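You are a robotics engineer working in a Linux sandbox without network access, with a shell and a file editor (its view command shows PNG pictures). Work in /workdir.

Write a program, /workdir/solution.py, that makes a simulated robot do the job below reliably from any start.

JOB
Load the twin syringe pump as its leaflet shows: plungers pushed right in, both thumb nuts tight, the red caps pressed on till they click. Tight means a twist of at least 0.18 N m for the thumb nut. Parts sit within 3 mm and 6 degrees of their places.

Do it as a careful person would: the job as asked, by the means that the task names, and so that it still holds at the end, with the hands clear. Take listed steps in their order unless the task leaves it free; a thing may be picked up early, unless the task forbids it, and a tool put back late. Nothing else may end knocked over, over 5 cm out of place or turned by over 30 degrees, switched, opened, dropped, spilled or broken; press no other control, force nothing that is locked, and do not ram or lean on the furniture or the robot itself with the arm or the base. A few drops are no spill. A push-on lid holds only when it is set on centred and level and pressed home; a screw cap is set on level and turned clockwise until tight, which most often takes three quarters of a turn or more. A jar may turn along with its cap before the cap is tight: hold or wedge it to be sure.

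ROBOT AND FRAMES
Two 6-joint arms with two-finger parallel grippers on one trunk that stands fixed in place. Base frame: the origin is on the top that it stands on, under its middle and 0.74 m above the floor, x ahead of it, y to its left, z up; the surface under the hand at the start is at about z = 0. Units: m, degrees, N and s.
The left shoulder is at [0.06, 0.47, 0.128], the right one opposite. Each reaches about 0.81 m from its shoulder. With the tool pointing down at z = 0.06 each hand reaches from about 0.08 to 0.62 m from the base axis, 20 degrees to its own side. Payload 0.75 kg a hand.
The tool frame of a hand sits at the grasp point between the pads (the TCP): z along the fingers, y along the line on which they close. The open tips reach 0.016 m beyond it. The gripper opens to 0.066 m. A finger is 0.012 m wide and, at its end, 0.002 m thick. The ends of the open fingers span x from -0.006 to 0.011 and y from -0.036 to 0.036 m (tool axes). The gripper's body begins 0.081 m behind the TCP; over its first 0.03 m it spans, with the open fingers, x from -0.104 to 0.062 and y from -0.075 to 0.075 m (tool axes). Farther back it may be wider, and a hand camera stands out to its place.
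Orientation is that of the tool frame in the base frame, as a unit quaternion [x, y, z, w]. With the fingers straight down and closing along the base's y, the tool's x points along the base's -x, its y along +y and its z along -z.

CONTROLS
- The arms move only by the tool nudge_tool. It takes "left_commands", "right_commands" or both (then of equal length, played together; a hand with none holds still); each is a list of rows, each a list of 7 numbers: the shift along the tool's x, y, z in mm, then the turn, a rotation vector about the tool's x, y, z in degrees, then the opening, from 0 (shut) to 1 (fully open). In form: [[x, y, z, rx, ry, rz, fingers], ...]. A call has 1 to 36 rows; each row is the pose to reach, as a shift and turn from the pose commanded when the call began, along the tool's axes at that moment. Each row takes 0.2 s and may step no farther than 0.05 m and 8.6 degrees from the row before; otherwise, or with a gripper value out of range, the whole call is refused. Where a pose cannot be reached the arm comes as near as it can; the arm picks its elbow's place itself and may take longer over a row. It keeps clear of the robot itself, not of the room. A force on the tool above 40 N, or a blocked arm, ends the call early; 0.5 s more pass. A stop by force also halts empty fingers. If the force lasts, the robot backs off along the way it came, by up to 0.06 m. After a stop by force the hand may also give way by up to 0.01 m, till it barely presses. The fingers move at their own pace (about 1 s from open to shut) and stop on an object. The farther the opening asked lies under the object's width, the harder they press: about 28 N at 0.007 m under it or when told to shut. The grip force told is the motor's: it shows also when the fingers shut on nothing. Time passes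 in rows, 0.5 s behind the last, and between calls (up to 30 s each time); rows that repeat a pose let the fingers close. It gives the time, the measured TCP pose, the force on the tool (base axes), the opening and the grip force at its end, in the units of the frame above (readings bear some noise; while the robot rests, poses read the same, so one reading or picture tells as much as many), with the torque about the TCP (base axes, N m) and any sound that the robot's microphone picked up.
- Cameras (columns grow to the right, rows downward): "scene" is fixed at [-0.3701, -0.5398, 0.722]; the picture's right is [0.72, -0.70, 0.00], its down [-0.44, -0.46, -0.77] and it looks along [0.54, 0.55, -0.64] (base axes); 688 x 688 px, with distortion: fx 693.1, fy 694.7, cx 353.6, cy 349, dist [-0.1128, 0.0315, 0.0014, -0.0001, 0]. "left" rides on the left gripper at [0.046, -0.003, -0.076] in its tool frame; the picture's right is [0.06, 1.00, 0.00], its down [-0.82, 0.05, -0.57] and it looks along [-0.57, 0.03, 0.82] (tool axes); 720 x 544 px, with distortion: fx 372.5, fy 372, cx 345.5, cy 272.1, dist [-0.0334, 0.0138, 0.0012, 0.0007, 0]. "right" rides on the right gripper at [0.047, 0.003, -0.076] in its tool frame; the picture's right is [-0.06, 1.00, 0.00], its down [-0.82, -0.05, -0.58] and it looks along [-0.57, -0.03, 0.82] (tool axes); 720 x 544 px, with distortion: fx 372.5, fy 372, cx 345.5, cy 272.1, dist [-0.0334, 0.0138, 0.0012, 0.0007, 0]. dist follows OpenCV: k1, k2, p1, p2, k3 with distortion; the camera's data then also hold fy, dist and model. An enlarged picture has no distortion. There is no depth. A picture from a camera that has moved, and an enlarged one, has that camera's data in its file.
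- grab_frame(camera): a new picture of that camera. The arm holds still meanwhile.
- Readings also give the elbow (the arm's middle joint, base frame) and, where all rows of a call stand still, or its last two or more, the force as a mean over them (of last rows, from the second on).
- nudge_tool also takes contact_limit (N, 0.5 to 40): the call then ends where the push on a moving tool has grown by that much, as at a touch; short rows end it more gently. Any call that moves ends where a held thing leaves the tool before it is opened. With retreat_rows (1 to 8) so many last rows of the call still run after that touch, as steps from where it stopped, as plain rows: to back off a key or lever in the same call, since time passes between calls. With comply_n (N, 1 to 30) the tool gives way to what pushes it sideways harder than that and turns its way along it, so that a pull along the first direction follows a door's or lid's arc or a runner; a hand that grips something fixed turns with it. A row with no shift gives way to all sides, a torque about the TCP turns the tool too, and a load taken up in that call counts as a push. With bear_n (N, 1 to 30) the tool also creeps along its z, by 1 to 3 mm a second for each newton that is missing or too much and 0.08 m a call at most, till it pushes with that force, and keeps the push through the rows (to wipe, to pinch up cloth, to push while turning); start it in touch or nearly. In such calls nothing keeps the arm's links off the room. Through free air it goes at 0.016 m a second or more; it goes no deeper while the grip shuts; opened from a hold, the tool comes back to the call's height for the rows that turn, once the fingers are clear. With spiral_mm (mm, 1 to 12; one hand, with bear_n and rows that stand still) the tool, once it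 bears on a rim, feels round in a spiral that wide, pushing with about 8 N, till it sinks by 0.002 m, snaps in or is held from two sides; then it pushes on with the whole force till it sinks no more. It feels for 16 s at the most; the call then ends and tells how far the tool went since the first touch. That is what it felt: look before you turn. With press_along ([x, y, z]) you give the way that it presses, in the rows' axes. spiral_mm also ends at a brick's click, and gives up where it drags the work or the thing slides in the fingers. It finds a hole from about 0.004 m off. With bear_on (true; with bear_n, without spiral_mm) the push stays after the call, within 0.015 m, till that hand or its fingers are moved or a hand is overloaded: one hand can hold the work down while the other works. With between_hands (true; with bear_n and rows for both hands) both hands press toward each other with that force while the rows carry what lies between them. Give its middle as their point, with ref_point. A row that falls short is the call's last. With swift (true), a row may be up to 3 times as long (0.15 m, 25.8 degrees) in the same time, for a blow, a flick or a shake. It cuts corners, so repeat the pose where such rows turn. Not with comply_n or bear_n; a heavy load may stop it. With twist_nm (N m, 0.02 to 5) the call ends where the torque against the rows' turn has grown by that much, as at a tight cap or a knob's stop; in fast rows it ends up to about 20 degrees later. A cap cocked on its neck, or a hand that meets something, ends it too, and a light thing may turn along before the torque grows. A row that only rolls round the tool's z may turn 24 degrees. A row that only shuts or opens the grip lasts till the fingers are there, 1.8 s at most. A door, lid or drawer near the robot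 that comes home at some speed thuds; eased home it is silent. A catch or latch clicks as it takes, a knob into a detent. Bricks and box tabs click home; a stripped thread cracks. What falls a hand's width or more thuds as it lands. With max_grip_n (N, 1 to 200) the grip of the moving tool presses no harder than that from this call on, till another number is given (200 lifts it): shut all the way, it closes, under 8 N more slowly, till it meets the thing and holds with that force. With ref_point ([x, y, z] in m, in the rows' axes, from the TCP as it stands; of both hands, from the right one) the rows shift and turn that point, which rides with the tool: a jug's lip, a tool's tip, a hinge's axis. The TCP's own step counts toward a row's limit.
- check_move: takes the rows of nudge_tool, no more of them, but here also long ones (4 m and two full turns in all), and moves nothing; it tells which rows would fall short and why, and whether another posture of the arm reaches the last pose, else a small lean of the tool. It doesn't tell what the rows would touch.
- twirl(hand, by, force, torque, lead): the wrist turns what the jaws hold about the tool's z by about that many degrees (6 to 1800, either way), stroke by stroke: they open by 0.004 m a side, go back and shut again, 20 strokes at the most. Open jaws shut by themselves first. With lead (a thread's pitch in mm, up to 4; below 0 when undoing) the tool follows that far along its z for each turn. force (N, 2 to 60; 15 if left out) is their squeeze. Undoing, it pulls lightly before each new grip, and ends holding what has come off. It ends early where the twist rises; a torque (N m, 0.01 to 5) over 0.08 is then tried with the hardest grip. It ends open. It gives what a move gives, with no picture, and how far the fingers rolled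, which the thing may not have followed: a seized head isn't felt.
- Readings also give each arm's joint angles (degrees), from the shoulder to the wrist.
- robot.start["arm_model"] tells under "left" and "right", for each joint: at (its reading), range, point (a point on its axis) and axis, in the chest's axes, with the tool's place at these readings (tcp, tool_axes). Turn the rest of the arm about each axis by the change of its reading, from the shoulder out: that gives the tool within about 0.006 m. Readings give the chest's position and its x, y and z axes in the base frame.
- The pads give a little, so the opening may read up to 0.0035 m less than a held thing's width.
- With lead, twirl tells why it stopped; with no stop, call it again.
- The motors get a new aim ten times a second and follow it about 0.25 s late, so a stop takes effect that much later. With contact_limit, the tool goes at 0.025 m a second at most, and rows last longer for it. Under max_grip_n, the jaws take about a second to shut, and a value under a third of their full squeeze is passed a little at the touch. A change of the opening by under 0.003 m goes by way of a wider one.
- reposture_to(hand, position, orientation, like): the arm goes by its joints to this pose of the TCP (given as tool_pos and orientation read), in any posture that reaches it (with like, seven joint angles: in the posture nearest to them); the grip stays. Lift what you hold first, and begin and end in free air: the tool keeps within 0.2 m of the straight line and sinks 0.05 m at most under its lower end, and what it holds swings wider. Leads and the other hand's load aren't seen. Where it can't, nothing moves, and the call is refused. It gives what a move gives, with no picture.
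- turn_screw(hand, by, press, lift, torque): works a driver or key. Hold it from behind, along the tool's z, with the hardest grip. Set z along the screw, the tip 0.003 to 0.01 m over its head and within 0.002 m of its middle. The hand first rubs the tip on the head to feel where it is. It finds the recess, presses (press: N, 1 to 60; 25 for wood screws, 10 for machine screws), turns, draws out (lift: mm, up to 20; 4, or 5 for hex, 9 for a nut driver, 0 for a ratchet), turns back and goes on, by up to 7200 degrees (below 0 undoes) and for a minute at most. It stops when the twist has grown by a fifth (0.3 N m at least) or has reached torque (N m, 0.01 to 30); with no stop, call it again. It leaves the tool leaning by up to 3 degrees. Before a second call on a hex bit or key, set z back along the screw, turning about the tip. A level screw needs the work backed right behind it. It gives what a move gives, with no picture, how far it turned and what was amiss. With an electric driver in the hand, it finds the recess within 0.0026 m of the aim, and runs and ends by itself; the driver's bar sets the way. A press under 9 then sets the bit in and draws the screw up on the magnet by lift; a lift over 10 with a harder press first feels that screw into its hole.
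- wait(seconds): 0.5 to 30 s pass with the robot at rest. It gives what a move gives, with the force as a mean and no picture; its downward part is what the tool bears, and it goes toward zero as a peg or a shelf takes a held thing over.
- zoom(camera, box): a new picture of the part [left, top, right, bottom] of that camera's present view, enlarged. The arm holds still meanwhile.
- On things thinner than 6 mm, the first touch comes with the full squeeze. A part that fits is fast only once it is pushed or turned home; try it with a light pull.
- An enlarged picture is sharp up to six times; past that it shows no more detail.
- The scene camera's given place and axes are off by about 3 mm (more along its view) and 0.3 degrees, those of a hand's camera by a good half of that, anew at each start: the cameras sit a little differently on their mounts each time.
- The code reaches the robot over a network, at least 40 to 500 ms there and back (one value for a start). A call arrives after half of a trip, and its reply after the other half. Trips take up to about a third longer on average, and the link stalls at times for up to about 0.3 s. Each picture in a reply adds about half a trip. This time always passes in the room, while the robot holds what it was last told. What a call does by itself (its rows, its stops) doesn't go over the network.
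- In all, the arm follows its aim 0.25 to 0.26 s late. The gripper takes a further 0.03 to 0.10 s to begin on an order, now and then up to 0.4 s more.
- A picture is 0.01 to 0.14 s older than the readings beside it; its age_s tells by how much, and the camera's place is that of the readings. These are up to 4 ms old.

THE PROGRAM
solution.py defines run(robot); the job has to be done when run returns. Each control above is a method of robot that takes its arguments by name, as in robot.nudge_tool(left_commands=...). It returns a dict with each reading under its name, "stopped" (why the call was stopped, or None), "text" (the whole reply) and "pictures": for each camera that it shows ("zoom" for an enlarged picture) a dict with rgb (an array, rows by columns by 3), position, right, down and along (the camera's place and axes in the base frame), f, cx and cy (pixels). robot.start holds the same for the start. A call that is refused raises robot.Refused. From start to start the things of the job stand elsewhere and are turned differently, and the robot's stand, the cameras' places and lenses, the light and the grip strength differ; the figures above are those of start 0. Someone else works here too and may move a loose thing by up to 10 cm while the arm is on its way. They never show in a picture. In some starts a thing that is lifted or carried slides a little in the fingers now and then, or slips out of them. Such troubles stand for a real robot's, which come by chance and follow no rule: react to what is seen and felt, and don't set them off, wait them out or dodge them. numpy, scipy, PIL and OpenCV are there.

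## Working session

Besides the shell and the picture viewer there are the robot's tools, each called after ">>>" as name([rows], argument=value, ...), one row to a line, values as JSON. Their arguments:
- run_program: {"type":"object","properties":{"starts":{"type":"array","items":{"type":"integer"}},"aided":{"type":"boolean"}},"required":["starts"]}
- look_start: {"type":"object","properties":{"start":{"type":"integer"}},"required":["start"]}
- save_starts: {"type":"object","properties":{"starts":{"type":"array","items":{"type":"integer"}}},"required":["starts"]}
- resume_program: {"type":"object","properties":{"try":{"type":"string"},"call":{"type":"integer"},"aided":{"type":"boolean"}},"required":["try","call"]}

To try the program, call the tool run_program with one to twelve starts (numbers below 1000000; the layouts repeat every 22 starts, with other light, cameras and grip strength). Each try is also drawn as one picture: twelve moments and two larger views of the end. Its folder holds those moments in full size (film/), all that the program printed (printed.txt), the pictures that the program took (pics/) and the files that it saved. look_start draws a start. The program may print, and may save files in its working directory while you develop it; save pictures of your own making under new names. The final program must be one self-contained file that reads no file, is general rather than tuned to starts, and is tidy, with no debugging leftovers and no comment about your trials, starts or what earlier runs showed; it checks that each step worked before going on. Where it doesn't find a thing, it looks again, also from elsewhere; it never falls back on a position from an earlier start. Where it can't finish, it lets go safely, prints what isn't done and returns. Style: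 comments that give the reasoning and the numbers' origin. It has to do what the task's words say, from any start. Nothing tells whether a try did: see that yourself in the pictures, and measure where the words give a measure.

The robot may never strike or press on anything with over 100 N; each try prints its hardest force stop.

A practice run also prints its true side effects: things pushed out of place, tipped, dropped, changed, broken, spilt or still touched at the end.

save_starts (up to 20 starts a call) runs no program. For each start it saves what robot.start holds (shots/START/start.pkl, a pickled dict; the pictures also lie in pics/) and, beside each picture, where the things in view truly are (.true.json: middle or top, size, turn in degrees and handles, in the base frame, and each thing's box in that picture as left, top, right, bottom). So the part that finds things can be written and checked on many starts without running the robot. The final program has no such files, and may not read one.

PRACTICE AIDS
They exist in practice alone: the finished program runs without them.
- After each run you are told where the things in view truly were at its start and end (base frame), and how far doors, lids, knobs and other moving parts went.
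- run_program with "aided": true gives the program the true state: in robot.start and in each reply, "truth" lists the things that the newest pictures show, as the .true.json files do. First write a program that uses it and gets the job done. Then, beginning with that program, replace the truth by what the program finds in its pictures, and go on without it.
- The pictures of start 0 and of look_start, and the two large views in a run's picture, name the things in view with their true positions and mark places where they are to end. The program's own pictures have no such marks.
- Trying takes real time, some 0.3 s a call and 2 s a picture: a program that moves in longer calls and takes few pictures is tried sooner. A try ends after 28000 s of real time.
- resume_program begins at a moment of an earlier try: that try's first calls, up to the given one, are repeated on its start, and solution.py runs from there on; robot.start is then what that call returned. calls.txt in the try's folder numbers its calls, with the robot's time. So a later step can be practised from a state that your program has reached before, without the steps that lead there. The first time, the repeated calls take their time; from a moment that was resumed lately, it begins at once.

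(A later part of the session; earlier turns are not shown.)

```bash
cd /workdir && cat src/10_geometry.py src/20_models.py
```

```text
import collections
import functools
import itertools
import re

import cv2
import numpy as np
from scipy.spatial.transform import Rotation

MM = 0.001
X, Y, Z = np.eye(3)


# ----------------------------------------------------------------------------------------------
# Geometry. Poses are 4 x 4 matrices; a twist is (shift in m, turn in rad) in a pose's own axes.
# ----------------------------------------------------------------------------------------------

def rot(axis, degrees):
    return cv2.Rodrigues(np.radians(degrees) * np.asarray(axis, float))[0]


def frame(R=np.eye(3), p=(0, 0, 0)):
    T = np.eye(4)
    T[:3, :3], T[:3, 3] = R, p
    return T


def shift(p):
    return frame(p=p)


def spin(axis, degrees):
    return frame(rot(axis, degrees))


def inv(T):
    return frame(T[:3, :3].T, -T[:3, :3].T @ T[:3, 3])


def apply(T, points):
    return np.asarray(points) @ np.swapaxes(T[..., :3, :3], -1, -2) + (T[:, None, :3, 3] if T.ndim > 2
                                                                      else T[:3, 3])


def skew(v):
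    return np.cross(np.eye(3), np.asarray(v)[..., None, :])


def from_twist(twist):
    """The screw motion of a twist, or of each in an array of them."""
    turn = np.linalg.norm(twist[..., 3:], axis=-1)[..., None, None] + 1e-7
    K = skew(twist[..., 3:]) / turn
    T = np.tile(np.eye(4), twist.shape[:-1] + (1, 1))
    T[..., :3, :3] += np.sin(turn) * K + (1 - np.cos(turn)) * K @ K
    swept = np.eye(3) + (1 - np.cos(turn)) / turn * K + (1 - np.sin(turn) / turn) * K @ K
    T[..., :3, 3:] = swept @ twist[..., :3, None]
    return T


def step_between(A, B):
    """Shift (m) and rotation vector (rad) from pose A to pose B, in A's axes."""
    D = inv(A) @ B
    return np.r_[D[:3, 3], Rotation.from_matrix(D[:3, :3]).as_rotvec()]


def between(A, B, share):
    step = step_between(A, B) * share
    return A @ frame(cv2.Rodrigues(step[3:])[0], step[:3])


def adjoint(T):
    """Carries a twist from the axes of T to the axes that T is given in."""
    R = T[:3, :3]
    return np.block([[R, skew(T[:3, 3]) @ R], [np.zeros((3, 3)), R]])


def apart(A, B):
    """Distance (m) and angle (degrees) between two poses."""
    step = step_between(A, B)
    return np.linalg.norm(step[:3]), np.degrees(np.linalg.norm(step[3:]))


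def unit(v):
    return np.asarray(v) / (np.linalg.norm(v, axis=-1, keepdims=True) + 1e-12)


def angle(a, b):
    return np.degrees(np.arccos(np.clip(unit(a) @ unit(b), -1, 1)))


def turn_onto(a, b):
    """The smallest rotation that takes direction a to direction b."""
    return rot(unit(np.cross(a, b)), angle(a, b))


def heading(v):
    return np.degrees(np.arctan2(v[1], v[0]))


def spread(mm, degrees):
    """Covariance of a twist from standard deviations (one number, or one an axis)."""
    return np.diag(np.r_[np.ones(3) * mm * MM, np.radians(np.ones(3) * degrees)] ** 2)


class Solid:
    """A convex piece of a model, lofted through rings (mm) with equally many corners."""

    def __init__(self, paint, *rings):
        self.paint = paint
        self.corners = np.concatenate(rings) * MM
        n, layers = len(rings[0]), len(rings)
        faces = [list(range(n)), list(range(n * (layers - 1), n * layers))]
        for k, i in itertools.product(range(layers - 1), range(n)):
            j = (i + 1) % n
            faces.append([k * n + i, k * n + j, k * n + n + j, k * n + n + i])
        self.middle = self.corners.mean(0)
        self.radius = np.linalg.norm(self.corners - self.middle, axis=1).max()
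        normals, offsets, sides = [], [], {}
        for f, face in enumerate(faces):
            p = self.corners[face]
            normal = unit(np.cross(p - p[0], np.roll(p, -1, 0) - p[0]).sum(0) * 1e6)
            normal *= np.sign(normal @ (p.mean(0) - self.middle))
            normals.append(normal)
            offsets.append(normal @ p.mean(0))
            for edge in zip(face, face[1:] + face[:1]):
                sides.setdefault(tuple(sorted(edge)), []).append(f)
        self.normals, self.offsets = np.array(normals), np.array(offsets)
        self.edges, self.sides = np.array(list(sides)), np.array(list(sides.values()))
        # Faces that meet at under 35 degrees stand for a smooth surface: no line shows there.
        a, b = self.normals[self.sides.T]
        self.sharp = (a * b).sum(1) < np.cos(np.radians(35))

    def pierce(self, origin, rays):
        """How far along each ray the solid begins (inf for a miss), and at which face."""
        slope = rays @ self.normals.T
        slope[np.abs(slope) < 1e-12] = 1e-12
        reach = (self.offsets - self.normals @ origin) / slope
        entering = np.where(slope < 0, reach, -np.inf)
        first, last = entering.max(1), np.where(slope > 0, reach, np.inf).min(1)
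        return np.where((first < last) & (first > 0), first, np.inf), entering.argmax(1)

    def distance(self, points):
        """Distance from the solid (a lower bound near its edges); negative inside."""
        return (points @ self.normals.T - self.offsets).max(-1)


def rectangle(x0, x1, y0, y1, z):
    return np.array([[x0, y0, z], [x1, y0, z], [x1, y1, z], [x0, y1, z]], float)


def box(paint, x0, x1, y0, y1, z0, z1):
    return Solid(paint, rectangle(x0, x1, y0, y1, z0), rectangle(x0, x1, y0, y1, z1))


def turned(paint, profile, axis='y', at=(0, 0), sides=32):
    """A body of revolution; profile lists (place along the axis, radius)."""
    a = np.arange(sides) * 2 * np.pi / sides
    order = [0, 2, 1] if axis == 'y' else [0, 1, 2]
    return Solid(paint, *[np.c_[at[0] + r * np.cos(a), at[1] + r * np.sin(a), np.full(sides, h)]
                          [:, order] for h, r in profile])
# ----------------------------------------------------------------------------------------------
# Models, in mm, measured on the things themselves with the hand cameras.
# ----------------------------------------------------------------------------------------------

# Colours (red, green, blue) in even light. Steel mirrors its surroundings and has none of its own.
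PAINTS = {
    'mat': (.36, .46, .42), 'board': (.5, .51, .52), 'dark': (.2, .2, .2), 'knurled': (.27, .27, .27),
    'black': (.04, .04, .04), 'white': (.8, .79, .73), 'bright': (.72, .72, .72), 'seal': (.97, .97, .95), 'glass': (.54, .56, .55),
    'blue': (.17, .24, .42), 'red': (.76, .28, .25), 'orange': (.92, .57, .31),
    'green': (.28, .55, .4), 'steel': None, 'hole': None}


class Shape:
    """A kind of thing: `solids` as the cameras see it, `bulk` as the hands must go round it.

    `rests` are the turns with which it can lie; they become poses on the plane z = 0.
    """

    def __init__(self, name, solids, bulk, rests=(np.eye(4),)):
        self.name, self.solids, self.bulk = name, solids, bulk
        self.corners = np.concatenate([solid.corners for solid in bulk])
        self.middle = (self.corners.min(0) + self.corners.max(0)) / 2
        self.rests = [self.lying(turn) for turn in rests]

    def lying(self, turn):
        return shift(-np.r_[apply(turn, self.middle)[:2], apply(turn, self.corners)[:, 2].min()]) @ turn


def notched(x0, x1, y0, y1, bottom, vertex, top, notches):
    """A dark rail with right-angled V notches."""
    wide = top - vertex
    feet = zip((x0, *notches), (*notches, x1))
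    crests = zip((x0, *np.add(notches, wide)), (*np.subtract(notches, wide), x1))
    return [box('dark', x0, x1, y0, y1, bottom, vertex)] + [
        Solid('dark', rectangle(*foot, y0, y1, vertex), rectangle(*crest, y0, y1, top)) for foot, crest in zip(feet, crests)]


def pump_shape():
    """Origin in the middle of the case's bottom, on 7 mm feet; y points the way the nozzles do."""
    def rounded(inset, z):
        turns = np.radians([quarter + a for quarter in (0, 90, 180, 270) for a in (0, 30, 60, 90)])
        centres = np.repeat([[1, 1], [-1, 1], [-1, -1], [1, -1]], 4, 0) * [57.5, 120]
        return np.c_[centres + (5 - inset) * np.c_[np.cos(turns), np.sin(turns)], np.full(16, z)]
    top = 45.4
    case = Solid('white', rounded(0, 0), *[rounded(4.9 * (1 - np.cos(a)), top - 4.9 * (1 - np.sin(a)))
                                           for a in np.radians([0, 30, 60, 90])])
    saddles = [piece for y in ((0, 22), (64.1, 74)) for piece in notched(-54, 54, *y, top, 61.6, 73.1, (-34, 34))]
    plate = Solid('steel', rectangle(-54, 54, -10.1, -6.1, top), rectangle(-54, 54, -10.1, -6.1, 64.5),
                  rectangle(-54, 54, -10.1, -7.5, 66.3))
    carriage = [box('dark', -53.8, 53.8, -81.9, -51.4, top, 58.7),
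                box('dark', -45.8, 45.8, -108, -100.4, top, 58.6)]
    posts, studs = [], []
    for y, a, b, (foot, shoulder, head) in ((12, 10, 4, (73.1, 90.5, 92.3)),
                                            (-66.2, 4, 9, (58.7, 76.5, 79))):
        posts.append(Solid('steel', *[rectangle(-a + c, a - c, y - b + c, y + b - c, z)
                                      for c, z in ((0, foot), (0, shoulder), (1.5, head))]))
        studs.append(turned('steel', [(head, 2.9), (104.5, 2.9), (105.5, 2)], 'z', (0, y), 16))
    rods = [turned('steel', [(-100.4, r), (-10.1, r)], 'y', (x, 51.8), 16)
            for x, r in ((-39, 2), (0, 4), (39, 2))]
    bulk = [box('white', -62.5, 62.5, -125, 125, -7, top), box('steel', -41, 41, -100, -11, top, 54),
            box('steel', -3, 3, 9, 15, 90, 108), box('steel', -3, 3, -69, -63, 79, 108), plate]
    return Shape('pump', [case, plate] + saddles + carriage + posts + studs + rods,
                 bulk + saddles + carriage + posts)


def board_shape():
    """The board on which barrels, plungers and caps are laid out, with its rails."""
    solids = [box('board', -109.6, 109.6, -159.7, 159.7, 0, 9.7)] + notched(-95, -20, -28, -12, 9.7, 19.9, 23.3, (-80, -35))
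    for y in ((54, 62), (118, 126)):
        solids += notched(-100, -10, *y, 9.7, 15.6, 24.1, (-80, -30)) + notched(5, 95, *y, 9.7, 19.2, 25.1, (25, 75))
    return Shape('board', solids, solids)


def leaflet_shape():
    """An A3 sheet that leans back by 30 degrees over its foot; its drawings' green and orange mark it."""
    def slab(paint, y0, y1, low, high, front):
        return Solid(paint, *[rectangle(v / 2 + front, v / 2 + front + 1, y0, y1, v * .866) for v in (low, high)])
    return Shape('leaflet', [slab('white', -210, 210, 0, 298, 0), slab('green', -143, -119, 13, 70, -.3),
                             slab('green', 65, 93, 45, 76, -.3), slab('orange', -99, -86, 12, 71, -.3)],
                 [Solid('white', rectangle(-12, 200, -222, 222, 0), rectangle(140, 160, -222, 222, 270))])


def pinch(point, depth, yaws, leans):
    """Tool poses that pinch at this point, the fingertips going `depth` past it.

    The pads' middle is 2 mm along the tool's x and their ends are 16 mm along its z. A lean turns
    the tool about the line on which it closes, which the pads allow on flat and round sides alike.
    """
    return np.array([shift(np.array(point) * MM) @ spin(Z, yaw) @ spin(Y, 180 - lean)
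                     @ shift(np.array([-2, 0, depth - 16 - 5 * abs(np.sin(np.radians(lean)))]) * MM)
                     for yaw in yaws for lean in leans])


class Part(Shape):
    """A loose part. `twins` are the turns that leave it the same.

    `grips` lists (width, tool poses): the first of them can bring it to its seat, the others serve
    when it has fallen badly. It is laid down in its first rest or, where the hand cannot turn it
    that far, in one of `halfway`: from these it tips the right way, or is taken once more.
    """

    def __init__(self, name, solids, bulk, rests, twins, grips, halfway=()):
        super().__init__(name, solids, bulk, rests)
        self.twins, self.lays = np.array(twins), self.rests[:1] + [self.lying(turn) for turn in halfway]
        self.grips = np.concatenate([poses for _, poses in grips])
        self.widths = np.concatenate([np.full(len(poses), width * MM) for width, poses in grips])
        self.seating = len(grips[0][1])


def round_part(name, pieces, hole, tilts, width, grips):
    """A part turned about y, its origin in the end that faces the pump's carriage."""
    solids = [turned(paint, profile) for paint, profile in pieces]
    solids += [turned('hole', [(-.02, hole), (0, hole)])] if hole else []
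    bulk = [turned(paint, [profile[0], profile[-1]], sides=8) for paint, profile in pieces]
    return Part(name, solids, bulk, [spin(X, tilt) for tilt in tilts], [spin(Y, a) for a in range(0, 360, 10)],
                [(width, poses) for poses in grips])


def flipped(axis, height):
    return shift(Z * height / 2 * MM) @ spin(axis, 180) @ shift(-Z * height / 2 * MM)


LEANS, ALL_ROUND, ACROSS, ALONG = range(-50, 51, 10), range(-180, 180, 15), (90, -90), (0, 180)
PUMP, BOARD, LEAFLET = FIXTURES = pump_shape(), board_shape(), leaflet_shape()
BARREL = round_part(  # held between the two saddles
    'barrel', [('blue', [(0, 14.8), (3.9, 14.8)]), ('glass', [(3.9, 9.5), (81.1, 9.5)]),
               ('blue', [(81.1, 9.4), (85.1, 9.4)]), ('blue', [(85.1, 4.9), (91.4, 4.9)]),
               ('steel', [(91.4, 2), (98.5, 2)])],
    9.4, (-3.8,), 19, [pinch((0, y, 0), depth, ACROSS, LEANS) for y, depth in ((48, 9), (20, 5), (48, 3), (74, 4))])
PLUNGER = round_part(  # held on the 40 mm that stay out, its tip in the camera's view
    'plunger', [('blue', [(0, 10.8), (4.8, 10.8)]), ('bright', [(4.8, 6.8), (113.4, 6.8)]),
                ('seal', [(113.4, 7.1), (123.8, 7.1), (125, 6)])],
    0, (-1.8,), 13.5, [pinch((0, 20, 0), 9, (90,), LEANS)] + [pinch((0, y, 0), 4, ACROSS, LEANS) for y in (20, 48, 76, 104)])
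CAP = round_part(  # its rail is 6 mm under its axis
    'cap', [('red', [(0, 6), (.5, 6.52), (21.5, 6.52), (22, 6)])],
    4.3, (0, 90, -90), 13, [pinch((0, 13, 0), 3.5, ACROSS, LEANS)] + [pinch((0, y, 0), 2.5, ACROSS, ALL_ROUND[6:19]) for y in (6, 16)])
BAR = Part(
    'clamp bar', [box('orange', -47.9, 47.9, -7.9, 7.9, 0, 8.2), box('hole', -10.6, 10.6, -4.7, 4.7, -.02, 8.22)],
    [box('orange', x, x + 24, -8, 8, 0, 8.2) for x in range(-48, 48, 24)],
    [np.eye(4), spin(X, 90)], [np.eye(4), spin(Z, 180), flipped(X, 8.2), flipped(Y, 8.2)],
    [(16, pinch((x, 0, 4), 2.5, ALONG, LEANS)) for x in (0, 22, 41)]
    + [(8.2, spin(X, 90) @ pinch((x, 4.1, 0), 1, ALONG, LEANS)) for x in (18, 41)],
    [spin(X, 50), spin(X, -50)])  # it falls flat from up to 63 degrees
YOKE = Part(
    'yoke', [box('green', -52, 52, -13.9, 14.8, 0, 34.6), box('green', -52, 52, 14.8, 29.9, 29.1, 34.6),
             box('black', -4.7, 4.7, -9.7, 9.7, -.02, 34.62)]
    + [box('green', *x, 24.6, 29.9, 0, 29.1) for x in ((-52, -43.4), (-24.7, 24.7), (43.4, 52))],
    [box('green', x, x + 26, -14, 30, 0, 34.6) for x in range(-52, 52, 26)],
    [np.eye(4), spin(X, 180), spin(X, 90), spin(X, -90), spin(Y, 90), spin(Y, -90)], [np.eye(4)],
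    [(44, pinch((0, 8, 19), 4, ALONG, LEANS))] + [(44, pinch((x, 8, 17), 4, ALONG, ALL_ROUND)) for x in (-45, -18, 18, 45)]
    + [(34.6, spin(X, 90) @ pinch((x, 17.3, -4), 4, ALONG, ALL_ROUND)) for x in (-30, 30)],
    [spin(Y, 90), spin(Y, -90)])  # standing on an end, it can be taken across either pair of sides
NUT = Part(  # held on the wrist's axis
    'thumb nut', [turned('knurled', [(4, 12.7), (14, 12.7)], 'z'), turned('black', [(3.98, 3.3), (14.02, 3.3)], 'z', sides=16)],
    [turned('dark', [(0, 13), (14, 13)], 'z', sides=8)],
    [np.eye(4), spin(X, 90), spin(X, 180)], [spin(Z, a) for a in range(0, 360, 15)],
    [(26, pinch((0, 0, 7), 4, (0,), (0,)) @ shift(2 * MM * X)), (26, pinch((0, 0, 9), 3, (0,), ALL_ROUND))],
    [spin(X, 45), spin(X, 85)])  # it falls flat from up to 70 degrees


def finger_solids(opening):
    """The two fingers in the tool's frame; the first of each three is its pointed end."""
    h = opening / MM / 2 - 0.15
    sections = [rectangle(-2, 8, h, h + 1.6, 16), rectangle(-15.7, 15.8, h + 3.8, h + 17.2, -22),
                rectangle(-30, 22, h + 7.8, h + 34, -62), rectangle(-10, 22, h + 10, h + 40, -38),
                rectangle(-30, 25, h + 8, h + 40, -64)]
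    return [Solid('black', sections[a] * [1, side, 1], sections[b] * [1, side, 1])
            for side in (1, -1) for a, b in ((0, 1), (1, 2), (3, 4))]
```

```bash
cd /workdir && cat src/30_vision.py src/35_belief.py
```

```text
# ----------------------------------------------------------------------------------------------
# Vision: the models' edges are projected into a picture and pulled onto the edges found there.
# ----------------------------------------------------------------------------------------------

# Brightness and two colour differences. Shading changes brightness most, so colour counts more.
CHANNELS = np.array([[.33, .33, .33], [1.5, -1.5, 0], [-.75, -.75, 1.5]], np.float32)
COLOURS = np.array([CHANNELS @ (rgb or (0, 0, 0)) for rgb in PAINTS.values()])
PLAIN = np.array([rgb is not None for rgb in PAINTS.values()])
PAINT_INDEX = {paint: i for i, paint in enumerate(PAINTS)}


class Picture:
    """An enlarged picture: these have no distortion, so a pinhole camera describes them."""

    def __init__(self, shot):
        self.rgb = np.asarray(shot['rgb'])
        self.f, self.centre = float(shot['f']), np.array([shot['cx'], shot['cy']], float)
        axes = np.array([shot['right'], shot['down'], shot['along']], float).T
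        self.given = frame(Rotation.from_matrix(axes).as_matrix(), shot['position'])
        self.size = np.array(self.rgb.shape[1::-1])
        # Scaled so that the picture's bright parts are about as bright as the paints' table has it.
        exposure = 0.75 / max(np.percentile(self.rgb[::8, ::8], 90), 40)
        self.channels = self.rgb.astype(np.float32) @ CHANNELS.T * np.float32(exposure)
        self.hidden = np.zeros(self.rgb.shape[:2], np.uint8)

    def project(self, points):
        return points[..., :2] / np.maximum(points[..., 2:], 1e-3) * self.f + self.centre

    def rays(self, pixels):
        return np.c_[(pixels - self.centre) / self.f, np.ones(len(pixels))]

    def silhouette(self, solids, pose):
        mask = np.zeros(self.rgb.shape[:2], np.uint8)
        for solid in solids:
            points = apply(pose, solid.corners)
            if points[:, 2].min() > 0.002:
                hull = cv2.convexHull(np.clip(self.project(points), -3e4, 3e4).astype(np.int32))
                cv2.fillConvexPoly(mask, hull, 1)
        return mask

    def hide(self, solids, pose, margin):
        grown = cv2.dilate(self.silhouette(solids, pose), np.ones((2 * margin + 1,) * 2, np.uint8))
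        self.hidden |= grown

    def shows(self, pixels, margin=4):
        inside = np.all((pixels > margin) & (pixels < self.size - 1 - margin), -1)
        u = np.clip(pixels, 0, self.size - 1).astype(int)
        return inside & (self.hidden[u[..., 1], u[..., 0]] == 0)

    def takes_in(self, shape, pose):
        """Whether any of a shape at this pose (camera's frame) may lie in the picture."""
        points = apply(pose, shape.corners)
        pixels = self.project(points[points[:, 2] > 0.01])
        return len(pixels) > 0 and np.all((pixels.max(0) > 0) & (pixels.min(0) < self.size))

    def slopes(self, blur):
        """Steps of the channels along columns and rows, on a grid half the blur (px) wide."""
        cell = blur / 2
        small = cv2.resize(self.channels, None, fx=1 / cell, fy=1 / cell,
                           interpolation=cv2.INTER_AREA)
        small = cv2.GaussianBlur(small, (0, 0), 1.2)
        steps = np.dstack([cv2.Sobel(small, cv2.CV_32F, 1, 0), cv2.Sobel(small, cv2.CV_32F, 0, 1)])
        hidden = cv2.resize(self.hidden, small.shape[1::-1], interpolation=cv2.INTER_NEAREST)
        steps[cv2.dilate(hidden, np.ones((3, 3), np.uint8)) > 0] = 0
        steps[[0, -1]] = steps[:, [0, -1]] = 0
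        return steps / 2, cell


def cast(picture, placed, pixels):
    """Depth, paint and surface normal of what the models put at these pixels."""
    depth = np.full(len(pixels), np.inf)
    paint, normal = np.full(len(pixels), PAINT_INDEX['mat']), np.zeros((len(pixels), 3))
    rays = picture.rays(pixels)
    for solids, pose in placed:
        R, origin = pose[:3, :3], inv(pose)[:3, 3]
        for solid in solids:
            outline = picture.project(apply(pose, solid.corners))
            near = np.flatnonzero(np.all((pixels >= outline.min(0)) & (pixels <= outline.max(0)), 1))
            if len(near):
                reach, face = solid.pierce(origin, rays[near] @ R)
                nearer = reach < depth[near]
                hit = near[nearer]
                depth[hit], paint[hit] = reach[nearer], PAINT_INDEX[solid.paint]
                normal[hit] = solid.normals[face[nearer]] @ R.T
    return depth, paint, normal


def edge_points(picture, solids, pose, gap, reach):
    """Points about gap px apart on a model's outlines and creases, with their directions."""
    eye = inv(pose)[:3, 3]
    ends = []
    for solid in solids:
        facing = (solid.normals @ eye > solid.offsets)[solid.sides].sum(1)
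        ends.append(solid.corners[solid.edges[(facing == 1) | (facing == 2) & solid.sharp]])
    ends = np.concatenate(ends)
    ends = ends[apply(pose, ends)[:, :, 2].min(1) > 0.01]
    a, b = picture.project(apply(pose, ends)).transpose(1, 0, 2)
    length = np.linalg.norm(b - a, axis=1)
    run = np.r_[0, np.cumsum(np.minimum(length, 2000))]
    marks = np.arange(gap / 2, run[-1], gap)
    edge = np.searchsorted(run, marks) - 1
    along = ends[edge, 1] - ends[edge, 0]
    points = ends[edge, 0] + along * ((marks - run[edge]) / np.diff(run)[edge])[:, None]
    pixels = picture.project(apply(pose, points))
    keep = np.all((pixels > -reach) & (pixels < picture.size + reach), 1)
    return points[keep], unit(b - a)[edge[keep]] @ [[0, 1], [-1, 0]]


class Edges:
    """Visible edge points of the chosen models, each with the change of colour expected across."""

    def __init__(self, picture, placed, chosen, gap=7.0, reach=0):
        found = [edge_points(picture, *placed[i], gap, reach) for i in chosen]
        body = np.concatenate([np.full(len(p), i) for i, (p, _) in zip(chosen, found)])
        points, across = (np.concatenate(a) for a in zip(*found))
        seen = np.concatenate([apply(placed[i][1], p) for i, (p, _) in zip(chosen, found)])
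        u = picture.project(seen)
        depth, paint, normal = cast(picture, placed, np.r_[u, u - 2 * across, u + 2 * across])
        _, before, after = paint.reshape(3, -1)
        bend = (normal[len(u):2 * len(u)] * normal[2 * len(u):]).sum(1)
        change = COLOURS[after] - COLOURS[before]
        signed = PLAIN[before] & PLAIN[after] & (np.linalg.norm(change, axis=1) > 0.12)
        keep = (depth[:len(u)] > seen[:, 2] - 0.4 * MM) & ((before != after) | (bend < 0.85))
        if not reach:
            keep &= picture.shows(u)
        self.body, self.points, self.across = body[keep], points[keep], across[keep]
        self.change, self.signed = unit(change[keep]), signed[keep]
        # Creases and shiny steel may show or not, as the light has it: they count less.
        self.weight = np.where(self.signed, 1.0, 0.3)
        # A knurl's teeth stand 0.45 mm to either side of its model's outline.
        knurl, hole = ((before == PAINT_INDEX[p]) | (after == PAINT_INDEX[p]) for p in ('knurled', 'black'))
        self.ripple = ((knurl & ~hole) * 0.45 * MM * picture.f / seen[:, 2])[keep]

    def peaks(self, picture, pixels, reach):
        """The three clearest edges across each point: their offsets (px) and strengths (0 to 1)."""
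        steps = np.arange(-reach - 2, reach + 3)
        along = self.across @ [[0, 1], [-1, 0]]
        profile = 0
        for side in (-1.5, 0, 1.5):
            u = (pixels + side * along)[:, None] + steps[:, None] * self.across[:, None]
            profile = profile + cv2.remap(picture.channels, u.astype(np.float32), None,
                                          cv2.INTER_LINEAR, borderMode=cv2.BORDER_REPLICATE) / 3
        step = profile[:, 2:] - profile[:, :-2]
        step = np.where(self.signed[:, None], np.einsum('nkc,nc->nk', step, self.change),
                        np.linalg.norm(step * [1, .5, .5], axis=2))
        a, b, c = step[:, :-2], step[:, 1:-1], step[:, 2:]
        offset = steps[2:-2] + 0.5 * (a - c) / np.minimum(a - 2 * b + c, -1e-9)
        height = np.where((b > a) & (b >= c) & (b > 0), b, 0)
        best = np.argsort(-height, 1)[:, :3]
        offset, height = (np.take_along_axis(v, best, 1) for v in (offset, height))
        # 0.04 is a step a few times the grain; a weak peak beside a strong one is its echo.
        strength = height ** 2 / (height ** 2 + 0.04 ** 2) * np.sqrt(height / (height[:, :1] + 1e-9))
        return np.where(height > 0, offset, 0), strength


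class Fit:
    """Corrects the poses of the models in a picture, held by what was known before.

    `things` lists (solids, pose in the camera's frame). The unknowns z are scaled to be standard
    normal beforehand, and moves[i] @ z is the twist that corrects thing i.
    """

    def __init__(self, picture, things, moves):
        self.picture, self.things, self.moves = picture, things, moves
        self.identity = np.eye(moves.shape[2])
        self.z, self.covariance = np.zeros(moves.shape[2]), self.identity
        self.support, self.count = np.zeros(len(things)), np.zeros(len(things))

    def placed(self):
        corrections = from_twist(self.moves @ self.z)
        return [(solids, pose @ T) for (solids, pose), T in zip(self.things, corrections)]

    def linearise(self, edges):
        """The edge points' pixels, and how these move with the unknowns."""
        seen, moves = np.zeros((len(edges.body), 3)), np.zeros((len(edges.body), 3, len(self.z)))
        for i, (_, pose) in enumerate(self.placed()):
            mine = edges.body == i
            points = edges.points[mine]
            seen[mine] = apply(pose, points)
            moves[mine] = pose[:3, :3] @ (self.moves[i, :3] - skew(points) @ self.moves[i, 3:])
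        depth = np.maximum(seen[:, 2], 1e-3)[:, None, None]
        flow = (moves[:, :2] - seen[:, :2, None] / depth * moves[:, 2:]) * self.picture.f / depth
        return self.picture.project(seen), flow

    def pixels(self, edges, pick, tries):
        """Where the picked edge points fall for each of many values of the unknowns."""
        seen = np.zeros((len(tries), len(pick), 3), np.float32)
        for i in np.unique(edges.body[pick]):
            mine = edges.body[pick] == i
            poses = self.things[i][1] @ from_twist(tries @ self.moves[i].T)
            seen[:, mine] = apply(poses, edges.points[pick[mine]])
        return self.picture.project(seen)

    def search(self, chosen, guesses):
        """Values of the unknowns that put the edges on like edges, tried from blurred to sharp."""
        rng = np.random.default_rng(0)
        edges = Edges(self.picture, self.placed(), chosen, 6.0, reach=80)
        if len(edges.body) < 8:
            return []
        # A small thing gets more than its share of the points.
        share = edges.weight / np.sqrt(np.bincount(edges.body)[edges.body])
        pick = rng.choice(len(share), min(len(share), 260), False, share / share.sum())
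        across, signed, weight = edges.across[pick], edges.signed[pick], edges.weight[pick]
        change = np.where(signed[:, None], edges.change[pick], X)
        wanted = np.c_[change * across[:, :1], change * across[:, 1:]].astype(np.float32)
        flow = self.linearise(edges)[1][pick]
        motion = np.einsum('nak,nal->kl', flow, flow) / len(pick)
        blur = float(np.clip(np.sqrt(np.trace(motion)) / 4, 3, 14))
        kept, doubt = self.z[None], self.identity * 1.5
        while True:
            noise = rng.standard_normal((len(kept), 1800 // len(kept), len(self.z)))
            noise[:, 0] = 0
            tries = (kept[:, None] + noise @ np.linalg.cholesky(doubt).T).reshape(-1, len(self.z))
            slopes, cell = self.picture.slopes(blur)
            u = (self.pixels(edges, pick, tries) + 0.5) / cell
            u = np.clip(u, 0, np.array(slopes.shape[1::-1]) - 1).astype(int)
            step = np.einsum('hnc,nc->hn', slopes[u[..., 1], u[..., 0]], wanted)
            step = np.where(signed, step, np.abs(step))
            score = (step / (np.abs(step) + 0.15)) @ weight / weight.sum() - 0.002 * (tries ** 2).sum(1)
            last = blur <= 3
            tries, kept = tries[np.argsort(-score)[:400]], []
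            while len(tries) and len(kept) < (guesses if last else 15):
                kept.append(tries[0])
                away = tries - tries[0]
                tries = tries[((away @ motion) * away).sum(1) > (7 if last else blur) ** 2]
            if last:
                return kept
            kept = np.array(kept)
            doubt = np.linalg.inv(self.identity + motion / (0.55 * blur) ** 2)
            blur = max(blur / 1.6, 3)

    def refine(self, chosen, reaches=(16, 10, 4)):
        """Robust least squares on the distances across the edges; gives the share of them met.

        Parallel edges lie close together on these things, and some mix of them always fits. So
        each round starts from several places and keeps the one that meets the most edges.
        """
        rng = np.random.default_rng(0)
        self.support, self.count = np.zeros(len(self.things)), np.zeros(len(self.things))
        for reach in reaches:
            edges = Edges(self.picture, self.placed(), chosen)
            if len(edges.body) < 8:
                return 0.0
            pixels, flow = self.linearise(edges)
            slope = np.einsum('nak,na->nk', flow, edges.across)
            offsets, strength = edges.peaks(self.picture, pixels, reach)
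            doubt = np.linalg.inv(self.identity + slope.T @ slope / len(slope) / (reach / 5) ** 2)
            steps = rng.standard_normal((16 if reach > 6 else 1, len(self.z)))
            steps = steps @ np.linalg.cholesky(doubt).T
            steps[0] = 0

            def belief(width):
                misses = offsets - (steps @ slope.T)[..., None]
                return strength * np.exp(-0.5 * misses ** 2 / (width ** 2 + edges.ripple[:, None] ** 2))
            for width in np.geomspace(max(reach / 3, 2), 1.0, 7):
                beliefs = belief(width)
                aim = offsets[np.arange(len(offsets)), beliefs.argmax(2)]
                # Neighbouring points share their errors, so each counts as if 1.5 px off.
                weighted = slope.T * (beliefs.max(2) * edges.weight / (1.5 ** 2 + edges.ripple ** 2))[:, None]
                normal = weighted @ slope + self.identity
                steps = np.linalg.solve(normal, weighted @ aim[..., None] - self.z[:, None])[..., 0]
            met, ends = belief(1.5).max(2) * edges.weight, self.z + steps
            merit = met.sum(1) - 0.3 * (ends ** 2).sum(1)
            best = merit.argmax()
            self.z, self.covariance = ends[best], np.linalg.inv(normal[best])
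        self.count = np.bincount(edges.body, edges.weight, len(self.things))
        self.support = np.bincount(edges.body, met[best], len(self.things)) / (self.count + 1e-9)
        return merit[best] / (edges.weight.sum() + 10)

    def solve(self, chosen, good=0.72, guesses=4):
        """Refines from where the things were expected, then from a search's guesses till good."""
        def guessed():
            yield self.z
            self.z = np.zeros(len(self.z))
            yield from self.search(chosen, guesses)
        results = []
        for guess in guessed():
            self.z = guess
            results.append((self.refine(chosen), self.z, self.covariance, self.support, self.count))
            if results[-1][0] > good and self.support[self.count > 10].min(initial=1) > 0.6:
                break
        score, self.z, self.covariance, self.support, self.count = max(results, key=lambda r: r[0])
        return score
# ----------------------------------------------------------------------------------------------
# Belief: one Kalman filter holds the errors of both arms, of the cameras and of every pose.
# The arms truly lie degrees from their readings, so only what a picture shows of two things
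# together is exact; the filter's covariance carries that from one picture to the next move.
# ----------------------------------------------------------------------------------------------

class Belief:
    def __init__(self):
        self.covariance, self.members = np.zeros((0, 0)), []

    def enrol(self, member, size):
        self.members.append(member)
        self.covariance = np.pad(self.covariance, (0, size))
        return slice(len(self.covariance) - size, len(self.covariance))

    def reset(self, slot, doubt):
        self.covariance[slot] = self.covariance[:, slot] = 0
        self.covariance[slot, slot] = doubt

    def gain(self, slopes):
        """How the state follows the standard normal unknowns that span these functions of it."""
        variances, axes = np.linalg.eigh(slopes @ self.covariance @ slopes.T)
        open_ = variances > 1e-10
        return self.covariance @ slopes.T @ axes[:, open_] / np.sqrt(variances[open_])

    def correct(self, change):
        for member in self.members:
            member.correct(change[member.slot])

    def narrow(self, gain, remaining):
        self.covariance -= gain @ (np.eye(len(remaining)) - remaining) @ gain.T

    def observe(self, slope, surprise, noise):
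        """Takes in one number that is `surprise` more than the state predicts."""
        shared = self.covariance @ slope
        gain = shared / (slope @ shared + noise ** 2)
        self.correct(gain * surprise)
        self.covariance -= np.outer(gain, shared)


class Body:
    """An uncertain pose, in the base frame or in that of a parent: a hand, or the pump."""

    def __init__(self, belief, name, shape=None):
        self.belief, self.name, self.shape = belief, name, shape
        self.slot = belief.enrol(self, 6)
        self.local = self.parent = None

    @property
    def found(self):
        return self.local is not None and (self.parent is None or self.parent.found)

    def put(self, pose, doubt, parent=None):
        """Starts anew from this pose in the base frame; the doubt is in its own axes."""
        self.local, self.parent = inv(parent.pose()) @ pose if parent else pose, parent
        self.belief.reset(self.slot, doubt)

    def lose(self):
        self.local = self.parent = None

    def loosen(self, doubt):
        self.belief.covariance[self.slot, self.slot] += doubt

    def pose(self):
        return self.parent.pose() @ self.local if self.parent else self.local

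    def middle(self):
        return apply(self.pose(), self.shape.middle)

    def slope(self):
        """The twist of this pose for each unit of the filter's state."""
        slope = np.zeros((6, len(self.belief.covariance)))
        if self.parent:
            slope += adjoint(inv(self.local)) @ self.parent.slope()
        slope[:, self.slot] += np.eye(6)
        return slope

    def correct(self, change):
        if self.local is not None:
            self.local = self.local @ from_twist(change)


def lying(pose, slide, turn, rock=0.5):
    """The doubt of a pose that may slide (mm) and turn (degrees) on what bears it."""
    own = adjoint(frame(pose[:3, :3].T))
    return own @ spread([slide, slide, rock], [rock, rock, turn]) @ own.T
```

```bash
cd /workdir && cat src/40_arm.py src/45_world.py
```

```text
# ----------------------------------------------------------------------------------------------
# The arms.
# ----------------------------------------------------------------------------------------------

# Links in m, from the robot's arm model: the upper arm runs 0.3 up and 0.06 ahead to the elbow.
UPPER_ARM, CRANK, FOREARM, HAND = np.hypot(.06, .3), np.degrees(np.arctan2(.06, .3)), 0.3, 0.2
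# The joints' ranges less a few degrees. Near 0 the wrist's pitch is singular, so it stays above 15.
LOWEST, HIGHEST = np.array([-170, -98, 30, -170, 15, -168]), np.array([170, 66, 168, 170, 120, 168])
FULL_OPENING = 0.066
# N m a degree with which each joint's motor pulls toward its aim.
STIFFNESS = np.array([0.75, 4.6, 4.0, 1.35, 0.65, 0.2])
# What the joints' true angles differ from their readings by: a part that stays for the whole start
# (degrees, then m of the shoulder's place), and a part that changes with the posture.
LASTING = np.r_[1.2, 1.2, 1.2, 2.5, 2.5, 2.5, 3 * MM, 3 * MM, 2 * MM]
PASSING = np.r_[.3, .3, .3, .7, .7, .7, 1.5 * MM, 1.5 * MM, 1.5 * MM]


class Trouble(Exception):
    """A step did not go as meant; the text says what was seen or felt."""


class Arm:
    """One arm: its kinematics, its errors in the filter, and moves that allow for its friction.

    Joint angles are six, in degrees, each positive about its own axis.
    """

    found = True

    def __init__(self, robot, belief, name):
        self.robot, self.belief, self.name = robot, belief, name
        self.shoulder = np.array([0.06, 0.47 if name == 'left' else -0.47, 0.128])
        self.slot, self.errors = belief.enrol(self, 18), np.zeros(18)
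        belief.reset(self.slot, np.diag(np.r_[LASTING, PASSING] ** 2))
        self.sounds = []
        self.note(robot.start)
        self.aim, self.looked_at = self.angles, self.angles
        self.play = np.zeros(6)
        self.fingers = min(self.opening / FULL_OPENING, 1)
        self.load = self.width = self.source = None  # the part held, its width there, and where it lay
        self.eye = Body(belief, name)
        self.mount, self.pictures = inv(self.read) @ Picture(robot.start['pictures'][name]).given, 0
        self.eye.put(self.pose() @ self.mount, spread(1.8, 0.25), self)

    def forward(self, q):
        elbow = shift(self.shoulder) @ spin(Z, q[0]) @ spin(Y, q[1]) @ shift([.06, 0, .3])
        wrist = elbow @ spin(Y, q[2]) @ shift(FOREARM * Z)
        return wrist @ spin(Z, q[3]) @ spin(Y, q[4]) @ spin(Z, q[5]) @ shift(HAND * Z)

    def inverse(self, poses):
        """Joint angles for one pose or many, elbow up; beyond reach the elbow is left straight."""
        wrist = poses[..., :3, 3] - HAND * poses[..., :3, 2] - self.shoulder
        out, up = np.hypot(wrist[..., 0], wrist[..., 1]), wrist[..., 2]
        bend = np.arccos(np.clip((out ** 2 + up ** 2 - UPPER_ARM ** 2 - FOREARM ** 2)
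                                 / (2 * UPPER_ARM * FOREARM), -1, 1))
        yaw = np.arctan2(wrist[..., 1], wrist[..., 0])
        lean = np.arctan2(out, up) - np.arctan2(FOREARM * np.sin(bend), UPPER_ARM + FOREARM * np.cos(bend))
        forearm = Rotation.from_euler('ZY', np.stack([yaw, lean + bend], -1)).as_matrix()
        W = np.swapaxes(forearm, -1, -2) @ poses[..., :3, :3]
        q = [yaw, lean, bend, np.arctan2(W[..., 1, 2], W[..., 0, 2]), np.arccos(np.clip(W[..., 2, 2], -1, 1)),
             np.arctan2(W[..., 2, 1], -W[..., 2, 0])]
        return np.degrees(np.stack(q, -1)) + [0, -CRANK, CRANK, 0, 0, 0]

    def note(self, reply):
        self.reply = reply
        turn = Rotation.from_quat(reply[self.name + '_orientation']).as_matrix()
        self.read = frame(turn, reply[self.name + '_tool_pos'])
        self.angles = self.inverse(self.read)
        self.opening = reply[self.name + '_opening']
        self.force = np.array(reply[self.name + '_force'])
        for line in reply['text'].splitlines():
            if line.startswith('heard:'):
                self.sounds += re.findall('snap|pop', line)

    def pose(self, angles=None):
        """Where the tool truly is at these readings, as far as is known."""
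        error = self.errors[:9] + self.errors[9:]
        return shift(error[6:]) @ self.forward((self.angles if angles is None else angles) + error[:6])

    def angles_for(self, poses):
        """The readings at which the tool truly is at these poses."""
        error = self.errors[:9] + self.errors[9:]
        return self.inverse(shift(-error[6:]) @ poses) - error[:6]

    def reaches(self, poses):
        q = self.angles_for(poses)
        return np.all((q > LOWEST) & (q < HIGHEST), -1)

    def forearms(self, poses):
        """Points along the forearm for each of these tool poses."""
        yaw, lean = np.radians(self.angles_for(poses)[:, :2] + [0, CRANK]).T
        elbow = self.shoulder + UPPER_ARM * np.c_[np.sin(lean) * np.cos(yaw), np.sin(lean) * np.sin(yaw), np.cos(lean)]
        return np.linspace(elbow, poses[:, :3, 3] - HAND * poses[:, :3, 2], 7, axis=1)

    def slope(self):
        own = np.kron(np.eye(2), self.pose()[:3, :3].T) @ np.c_[self.jacobian(np.zeros(3)), np.eye(6, 3)]
        slope = np.zeros((6, len(self.belief.covariance)))
        slope[:, self.slot] = np.tile(own, 2)
        return slope

    def correct(self, change):
        self.errors = self.errors + change

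    def note_picture(self, picture):
        """Takes the readings from a picture's camera pose, and loosens the filter for the way since
        the last: the posture's share of the error is forgotten over about 60 degrees of travel."""
        # The camera's pose is given more finely than the tool's; where it sits is averaged over pictures.
        self.pictures += 1
        self.mount = between(self.mount, inv(self.read) @ picture.given, 1 / self.pictures)
        self.angles = self.inverse(picture.given @ inv(self.mount))
        kept = np.exp(-(np.linalg.norm(self.angles - self.looked_at) + 0.5) / 60)
        passing, covariance = slice(self.slot.start + 9, self.slot.stop), self.belief.covariance
        covariance[passing] *= kept
        covariance[:, passing] *= kept
        covariance[passing, passing] += np.diag(PASSING ** 2) * (1 - kept ** 2)
        self.errors[9:] *= kept
        self.looked_at = self.angles

    def friction(self):
        """How far (degrees) each joint trails its aim, as measured on slow ramps up and down.

        The shoulder's grows with the weight that it bears, and so with the wrist's reach.
        """
        pose = self.pose()
        reach = np.hypot(*(pose[:3, 3] - HAND * pose[:3, 2] - self.shoulder)[:2])
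        return np.array([0.33, max(1.5 * reach, 0.4), 0.45, 0.1, 0.1, 0.33])

    def send(self, aims, **options):
        """Sends joint aims as rows. Gives why the robot stopped them, or None."""
        aims = list(aims)
        while aims:
            start = self.forward(self.aim)
            # A row's turn counts from the call's start, so a call has to end short of half a turn.
            turned = np.cumsum([apart(self.forward(a), self.forward(b))[1] for a, b in zip([self.aim] + aims, aims)])
            count = min((turned < 165).sum(), 36)
            batch, aims = aims[:count], aims[count:]
            steps = [step_between(start, self.forward(aim)) for aim in batch]
            rows = [[*map(float, np.r_[s[:3] / MM, np.degrees(s[3:]), self.fingers])] for s in steps]
            try:
                self.note(self.robot.nudge_tool(**{self.name + '_commands': rows}, **options))
            except self.robot.Refused as refusal:
                raise Trouble(f'the {self.name} arm refused a move: {refusal}') from None
            if self.reply['stopped']:
                self.aim, self.play = self.angles, np.zeros(6)
                return self.reply['stopped']
            self.aim = batch[-1]
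        return None

    def follow(self, path):
        """Moves through these readings. A joint that turns back is first led across its friction."""
        band, play, passed, aim, aims = 0.85 * self.friction(), self.play, self.angles, self.aim, []
        for angles in path:
            step = np.where(np.abs(angles - passed) > 0.03, angles - passed, 0)
            led = np.where(step > 0, np.maximum(play, band), np.where(step < 0, np.minimum(play, -band), play))
            aim, play, passed = aim + step + led - play, led, passed + step
            aims.append(aim)
        stopped = self.send(aims + aims[-1:] * (len(aims) > 2))
        if not stopped:
            short = np.abs(path[-1] - path[0]).max() < 4
            self.play = np.clip(play + short * (passed - self.angles), -1.5 * band, 1.5 * band)
        return stopped

    def travel(self, path):
        stopped = self.follow(path)
        if stopped:
            raise Trouble(f'the {self.name} arm was stopped on its way: {stopped}')

    def line(self, pose, pace=10 * MM):
        """Readings along the straight line from here to a pose, a row (0.2 s) apart."""
        here = self.pose()
        distance, turn = apart(here, pose)
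        rows = int(max(distance / pace, turn / 3)) + 1
        return self.angles_for(np.array([between(here, pose, (k + 1) / rows) for k in range(rows)]))

    def jacobian(self, point):
        """How a point of the tool shifts, and the tool turns (base axes), for a degree of each joint."""
        here = self.pose() @ shift(point)
        steps = [step_between(here, self.pose(self.angles + 0.01 * j) @ shift(point)) for j in np.eye(6)]
        return np.kron(np.eye(2), here[:3, :3]) @ np.transpose(steps) / 0.01

    def miss(self, pose, point, free):
        """The shift (base axes) that a point of the tool lacks; along `free` it counts a fifth."""
        miss = apply(pose, point) - apply(self.pose(), point)
        return miss - 0.8 * free * (miss @ free)

    def trim(self, pose, point, free):
        """A small correction. The big joints stick and then jump, so the wrist does what it can."""
        here = self.pose()
        lacking = np.r_[apply(pose, point) - apply(here, point), here[:3, :3] @ step_between(here, pose)[3:]]
        weights = np.eye(6) / np.radians(1)
        weights[:3, :3] = (np.eye(3) - 0.8 * np.outer(free, free)) / (0.3 * MM)
        slope = weights @ self.jacobian(point)
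        reluctance = np.diag(1 / np.array([.15, .1, .15, 1, 1, 1]) ** 2)
        step = np.linalg.solve(slope.T @ slope + reluctance, slope.T @ weights @ lacking)
        before, change = self.angles, step + self.lead(step, 0.7) - self.play
        stopped = self.send(np.linspace(self.aim, self.aim + change, 6)[1:])
        if stopped:
            raise Trouble(f'the {self.name} arm was stopped: {stopped}')
        band = 1.3 * self.friction()
        self.play = np.clip(self.play + change - (self.angles - before), -band, band)

    def lead(self, step, share):
        """The lead over their friction that the joints need for this step; a slight one asks less."""
        band = share * self.friction()
        full = np.where(step > 0, np.maximum(self.play, band), np.minimum(self.play, -band))
        return self.play + np.minimum(np.abs(step) / 0.08, 1) * (full - self.play)

    def settle(self, pose, within=1 * MM, point=np.zeros(3), free=np.zeros(3), tries=7):
        """Goes straight to a pose in free air, then corrects till a point of the tool is there.

        Each move scatters by about 1 mm, so the corrections go on till one happens to end well.
        """
        for _ in range(tries):
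            distance, turn = apart(self.pose() @ shift(point), pose @ shift(point))
            if np.linalg.norm(self.miss(pose, point, free)) < within and turn < 0.6 + 0.4 * within / MM:
                break
            if distance > 3.5 * MM or turn > 1:
                self.travel(self.line(pose))
            else:
                self.trim(pose, point, free)

    def push(self, goal, way, force, point):
        """Moves along `way` to the pose `goal`, or till a point of the tool is held up with so many
        newtons, and then takes the load off. Gives the distance that was left.

        The reported force is mostly the big joints' friction, so the load is reckoned from how far
        the joints lag behind their aims. The soft wrist is led by what that load bends it.
        """
        def at(short):
            return self.angles_for(shift(-way * short) @ goal)

        def distance():
            return (apply(goal, point) - apply(self.pose(), point)) @ way
        left = aimed = distance()
        slack, lead = self.aim - self.angles - self.play, self.lead(at(left - 3 * MM) - at(left), 0.85)
        borne, heard, begun = 0, len(self.sounds), left
        while left > 0.5 * MM and borne < force and aimed > -0.03 and 'snap' not in self.sounds[heard:]:
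            give = np.degrees(self.jacobian(point).T) / STIFFNESS[:, None]
            bend = give[:, :3] @ way
            # Strides grow once the mouth of a seat is passed, and shrink with the load (about 1 N a mm).
            aimed -= min(np.clip(0.6 * (begun - left), 3 * MM, 9 * MM), left + 0.5 * MM, (force + 1 - borne) * 0.8 * MM)
            aim = at(aimed) + slack + lead + 0.8 * max(borne, 0) * bend * [0, 0, 0, 1, 1, 1]
            if self.send(np.linspace(self.aim, aim, 5)[1:]):
                return distance()
            # What each joint tells is blurred by its friction, by a seat's side forces (2 N, 0.1 N m) and
            # by the scatter of each call's aim, which is large in the joints of a stretched arm.
            scatter = np.linalg.inv(self.jacobian(np.zeros(3)))
            blur = (np.diag(0.5 * self.friction() + 0.1) ** 2 + give * np.repeat([2, 0.1], 3) ** 2 @ give.T
                    + scatter @ spread(0.7, 0.3) @ scatter.T)
            weights = np.linalg.solve(blur, bend)
            left, borne = distance(), weights @ (aim - self.angles - slack - lead) / (weights @ bend)
            say('   push left %.1f borne %.1f' % (left * 1e3, borne), (apply(self.pose(), point) - apply(goal, point) + way * left) * 1e3, step_between(goal, self.pose())[3:] * 57.3, 'F', self.force)
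        self.play = lead
        if borne > 2 and 'snap' not in self.sounds[heard:]:  # a pull of 1 N would undo a snap
            self.send(np.linspace(self.aim, self.angles + slack, 4)[1:])
            self.play = np.zeros(6)
        return left

    def roll(self, degrees):
        """Turns the last joint alone; gives the torque (N m) that it then bears, friction included."""
        stopped = self.send(np.linspace(self.aim, self.aim + np.eye(6)[5] * degrees, int(abs(degrees) / 20) + 2)[1:])
        # Pads that slip round a tight nut count as a loss of the held thing; the torque tells the rest.
        if stopped and 'left the tool' not in stopped:
            raise Trouble(f'the {self.name} wrist was stopped: {stopped}')
        self.play[5] = np.sign(degrees) * self.friction()[5]
        return -self.forward(self.angles)[:3, 2] @ self.reply[self.name + '_ft_torque']

    def holding(self):
        """Whether the fingers stand as wide as the load; their pads give by up to 3.5 mm."""
        return -0.006 < self.opening - self.width < 0.004

    def grip(self, opening, squeeze=200):
        self.fingers = float(np.clip(opening / FULL_OPENING, 0, 1))
        return self.send([self.aim] * 2, max_grip_n=squeeze)
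# ----------------------------------------------------------------------------------------------
# The world: the things of the job, and looking at them.
# ----------------------------------------------------------------------------------------------

class World:
    def __init__(self, robot):
        self.robot, self.belief = robot, Belief()
        self.left, self.right = self.arms = [Arm(robot, self.belief, name) for name in ('left', 'right')]
        self.scene = Body(self.belief, 'scene')
        self.scene.put(Picture(robot.start['pictures']['scene']).given, spread([3, 3, 5], 0.3))
        self.things = [Body(self.belief, shape.name, shape) for shape in
                       FIXTURES + (BARREL, BARREL, PLUNGER, PLUNGER, BAR, YOKE, CAP, CAP, NUT, NUT)]
        self.pump, self.board = self.landmarks = self.things[:2]
        self.mat_end = -1.0  # its y, once the pump is found
        self.decoys = []  # places at which a closer look did not bear a find out

    def known(self, *shapes):
        return [thing for thing in self.things if thing.found and (not shapes or thing.shape in shapes)]

    def window(self, eye, points, closest):
        """The part of a camera's view that takes in these points, at most so much enlarged."""
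        lens = self.robot.start['pictures'][eye.name]
        size = np.array(np.shape(lens['rgb'])[1::-1], float)
        if points is None:
            return [0, 0, *map(int, size)]
        seen = apply(inv(eye.pose()), points)
        flat = np.clip(seen[:, :2] / np.maximum(seen[:, 2:], 0.01), -1, 1)
        flat *= 1 + lens['dist'][0] * (flat ** 2).sum(1, keepdims=True)
        pixels = np.clip(flat * lens['f'] + [lens['cx'], lens['cy']], 0, size)
        low, high = pixels.min(0), pixels.max(0)
        half = size / 2 * np.clip(((high - low + 60) / size).max(), 1 / closest, 1)
        centre = np.clip((low + high) / 2, half, size - half)
        return [int(v) for v in np.r_[centre - half, centre + half]]

    def picture(self, eye, points=None, closest=2.0):
        reply = self.robot.zoom(camera=eye.name, box=self.window(eye, points, closest))
        picture = Picture(reply['pictures']['zoom'])
        if eye.parent:
            eye.parent.note_picture(picture)
            picture.hide(finger_solids(eye.parent.opening), inv(eye.local), int(picture.f / 70))
        return picture

    def fit(self, picture, eye, things, others=()):
        """A fit of these things; the others only hide them and stand behind them."""
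        view = inv(eye.pose())
        bodies = list(things) + [other for other in others if other not in things]
        poses = [view @ body.pose() for body in bodies]
        seen_from = eye.slope()
        slopes = np.array([body.slope() - adjoint(inv(pose)) @ seen_from for body, pose in zip(bodies, poses)])
        gain = self.belief.gain(np.concatenate(slopes[:len(things)]))
        return Fit(picture, [(body.shape.solids, pose) for body, pose in zip(bodies, poses)], slopes @ gain), gain

    def adopt(self, fit, gain, eye, things):
        """Takes a fit into the filter. The second round mends what linearising left over."""
        self.belief.correct(gain @ fit.z)
        left = [step_between(inv(eye.pose()) @ thing.pose(), pose) for thing, (_, pose) in zip(things, fit.placed())]
        weights = np.tile([1, 1, 1, 0.05, 0.05, 0.05], len(things))
        moves = np.concatenate(fit.moves[:len(things)]) * weights[:, None]
        slack = np.eye(len(fit.z)) * (0.1 * MM) ** 2
        self.belief.correct(gain @ np.linalg.solve(moves.T @ moves + slack, moves.T @ (np.ravel(left) * weights)))
        self.belief.narrow(gain, fit.covariance)

    def match(self, picture, eye, things):
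        """Fits these things together; gives those that show where they were expected."""
        view = inv(eye.pose())
        others = [thing for thing in self.known() if picture.takes_in(thing.shape, view @ thing.pose())]
        things = [thing for thing in others if thing in things]
        while things:
            for thing in things:
                thing.loosen(lying(thing.pose(), 0.1, 0.05, 0.03) if thing.shape in FIXTURES else spread(0.2, 0.2))
            fit, gain = self.fit(picture, eye, things, others)
            fit.solve(list(range(len(things))))
            support = np.where(fit.count > 8, fit.support, 0)[:len(things)]
            if support.min() > 0.5:
                self.adopt(fit, gain, eye, things)
                break
            things.pop(support.argmin())
        return things

    def look(self, eye, things, points=None, closest=2.0):
        return self.match(self.picture(eye, points, closest), eye, [*things, *self.landmarks])

    def calibrate(self, arm):
        """Finds how a hand camera sits on its mount, from the outlines of the fingers' ends."""
        reply = self.robot.zoom(camera=arm.name, box=self.window(arm.eye, None, 1))
        ends = [solid for k, solid in enumerate(finger_solids(arm.opening)) if k % 3 == 0]
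        slope = np.zeros((6, len(self.belief.covariance)))
        slope[:, arm.eye.slot] = -adjoint(arm.eye.local)
        gain = self.belief.gain(slope)
        picture = Picture(reply['pictures']['zoom'])
        rest = [solid for k, solid in enumerate(finger_solids(arm.opening)) if k % 3]
        picture.hide(rest, inv(arm.eye.local), 12)
        fit = Fit(picture, [(ends, inv(arm.eye.local))], (slope @ gain)[None])
        if fit.solve([0], good=0.6) > 0.35:
            self.belief.correct(gain @ fit.z)
            self.belief.narrow(gain, fit.covariance)
        return fit
```

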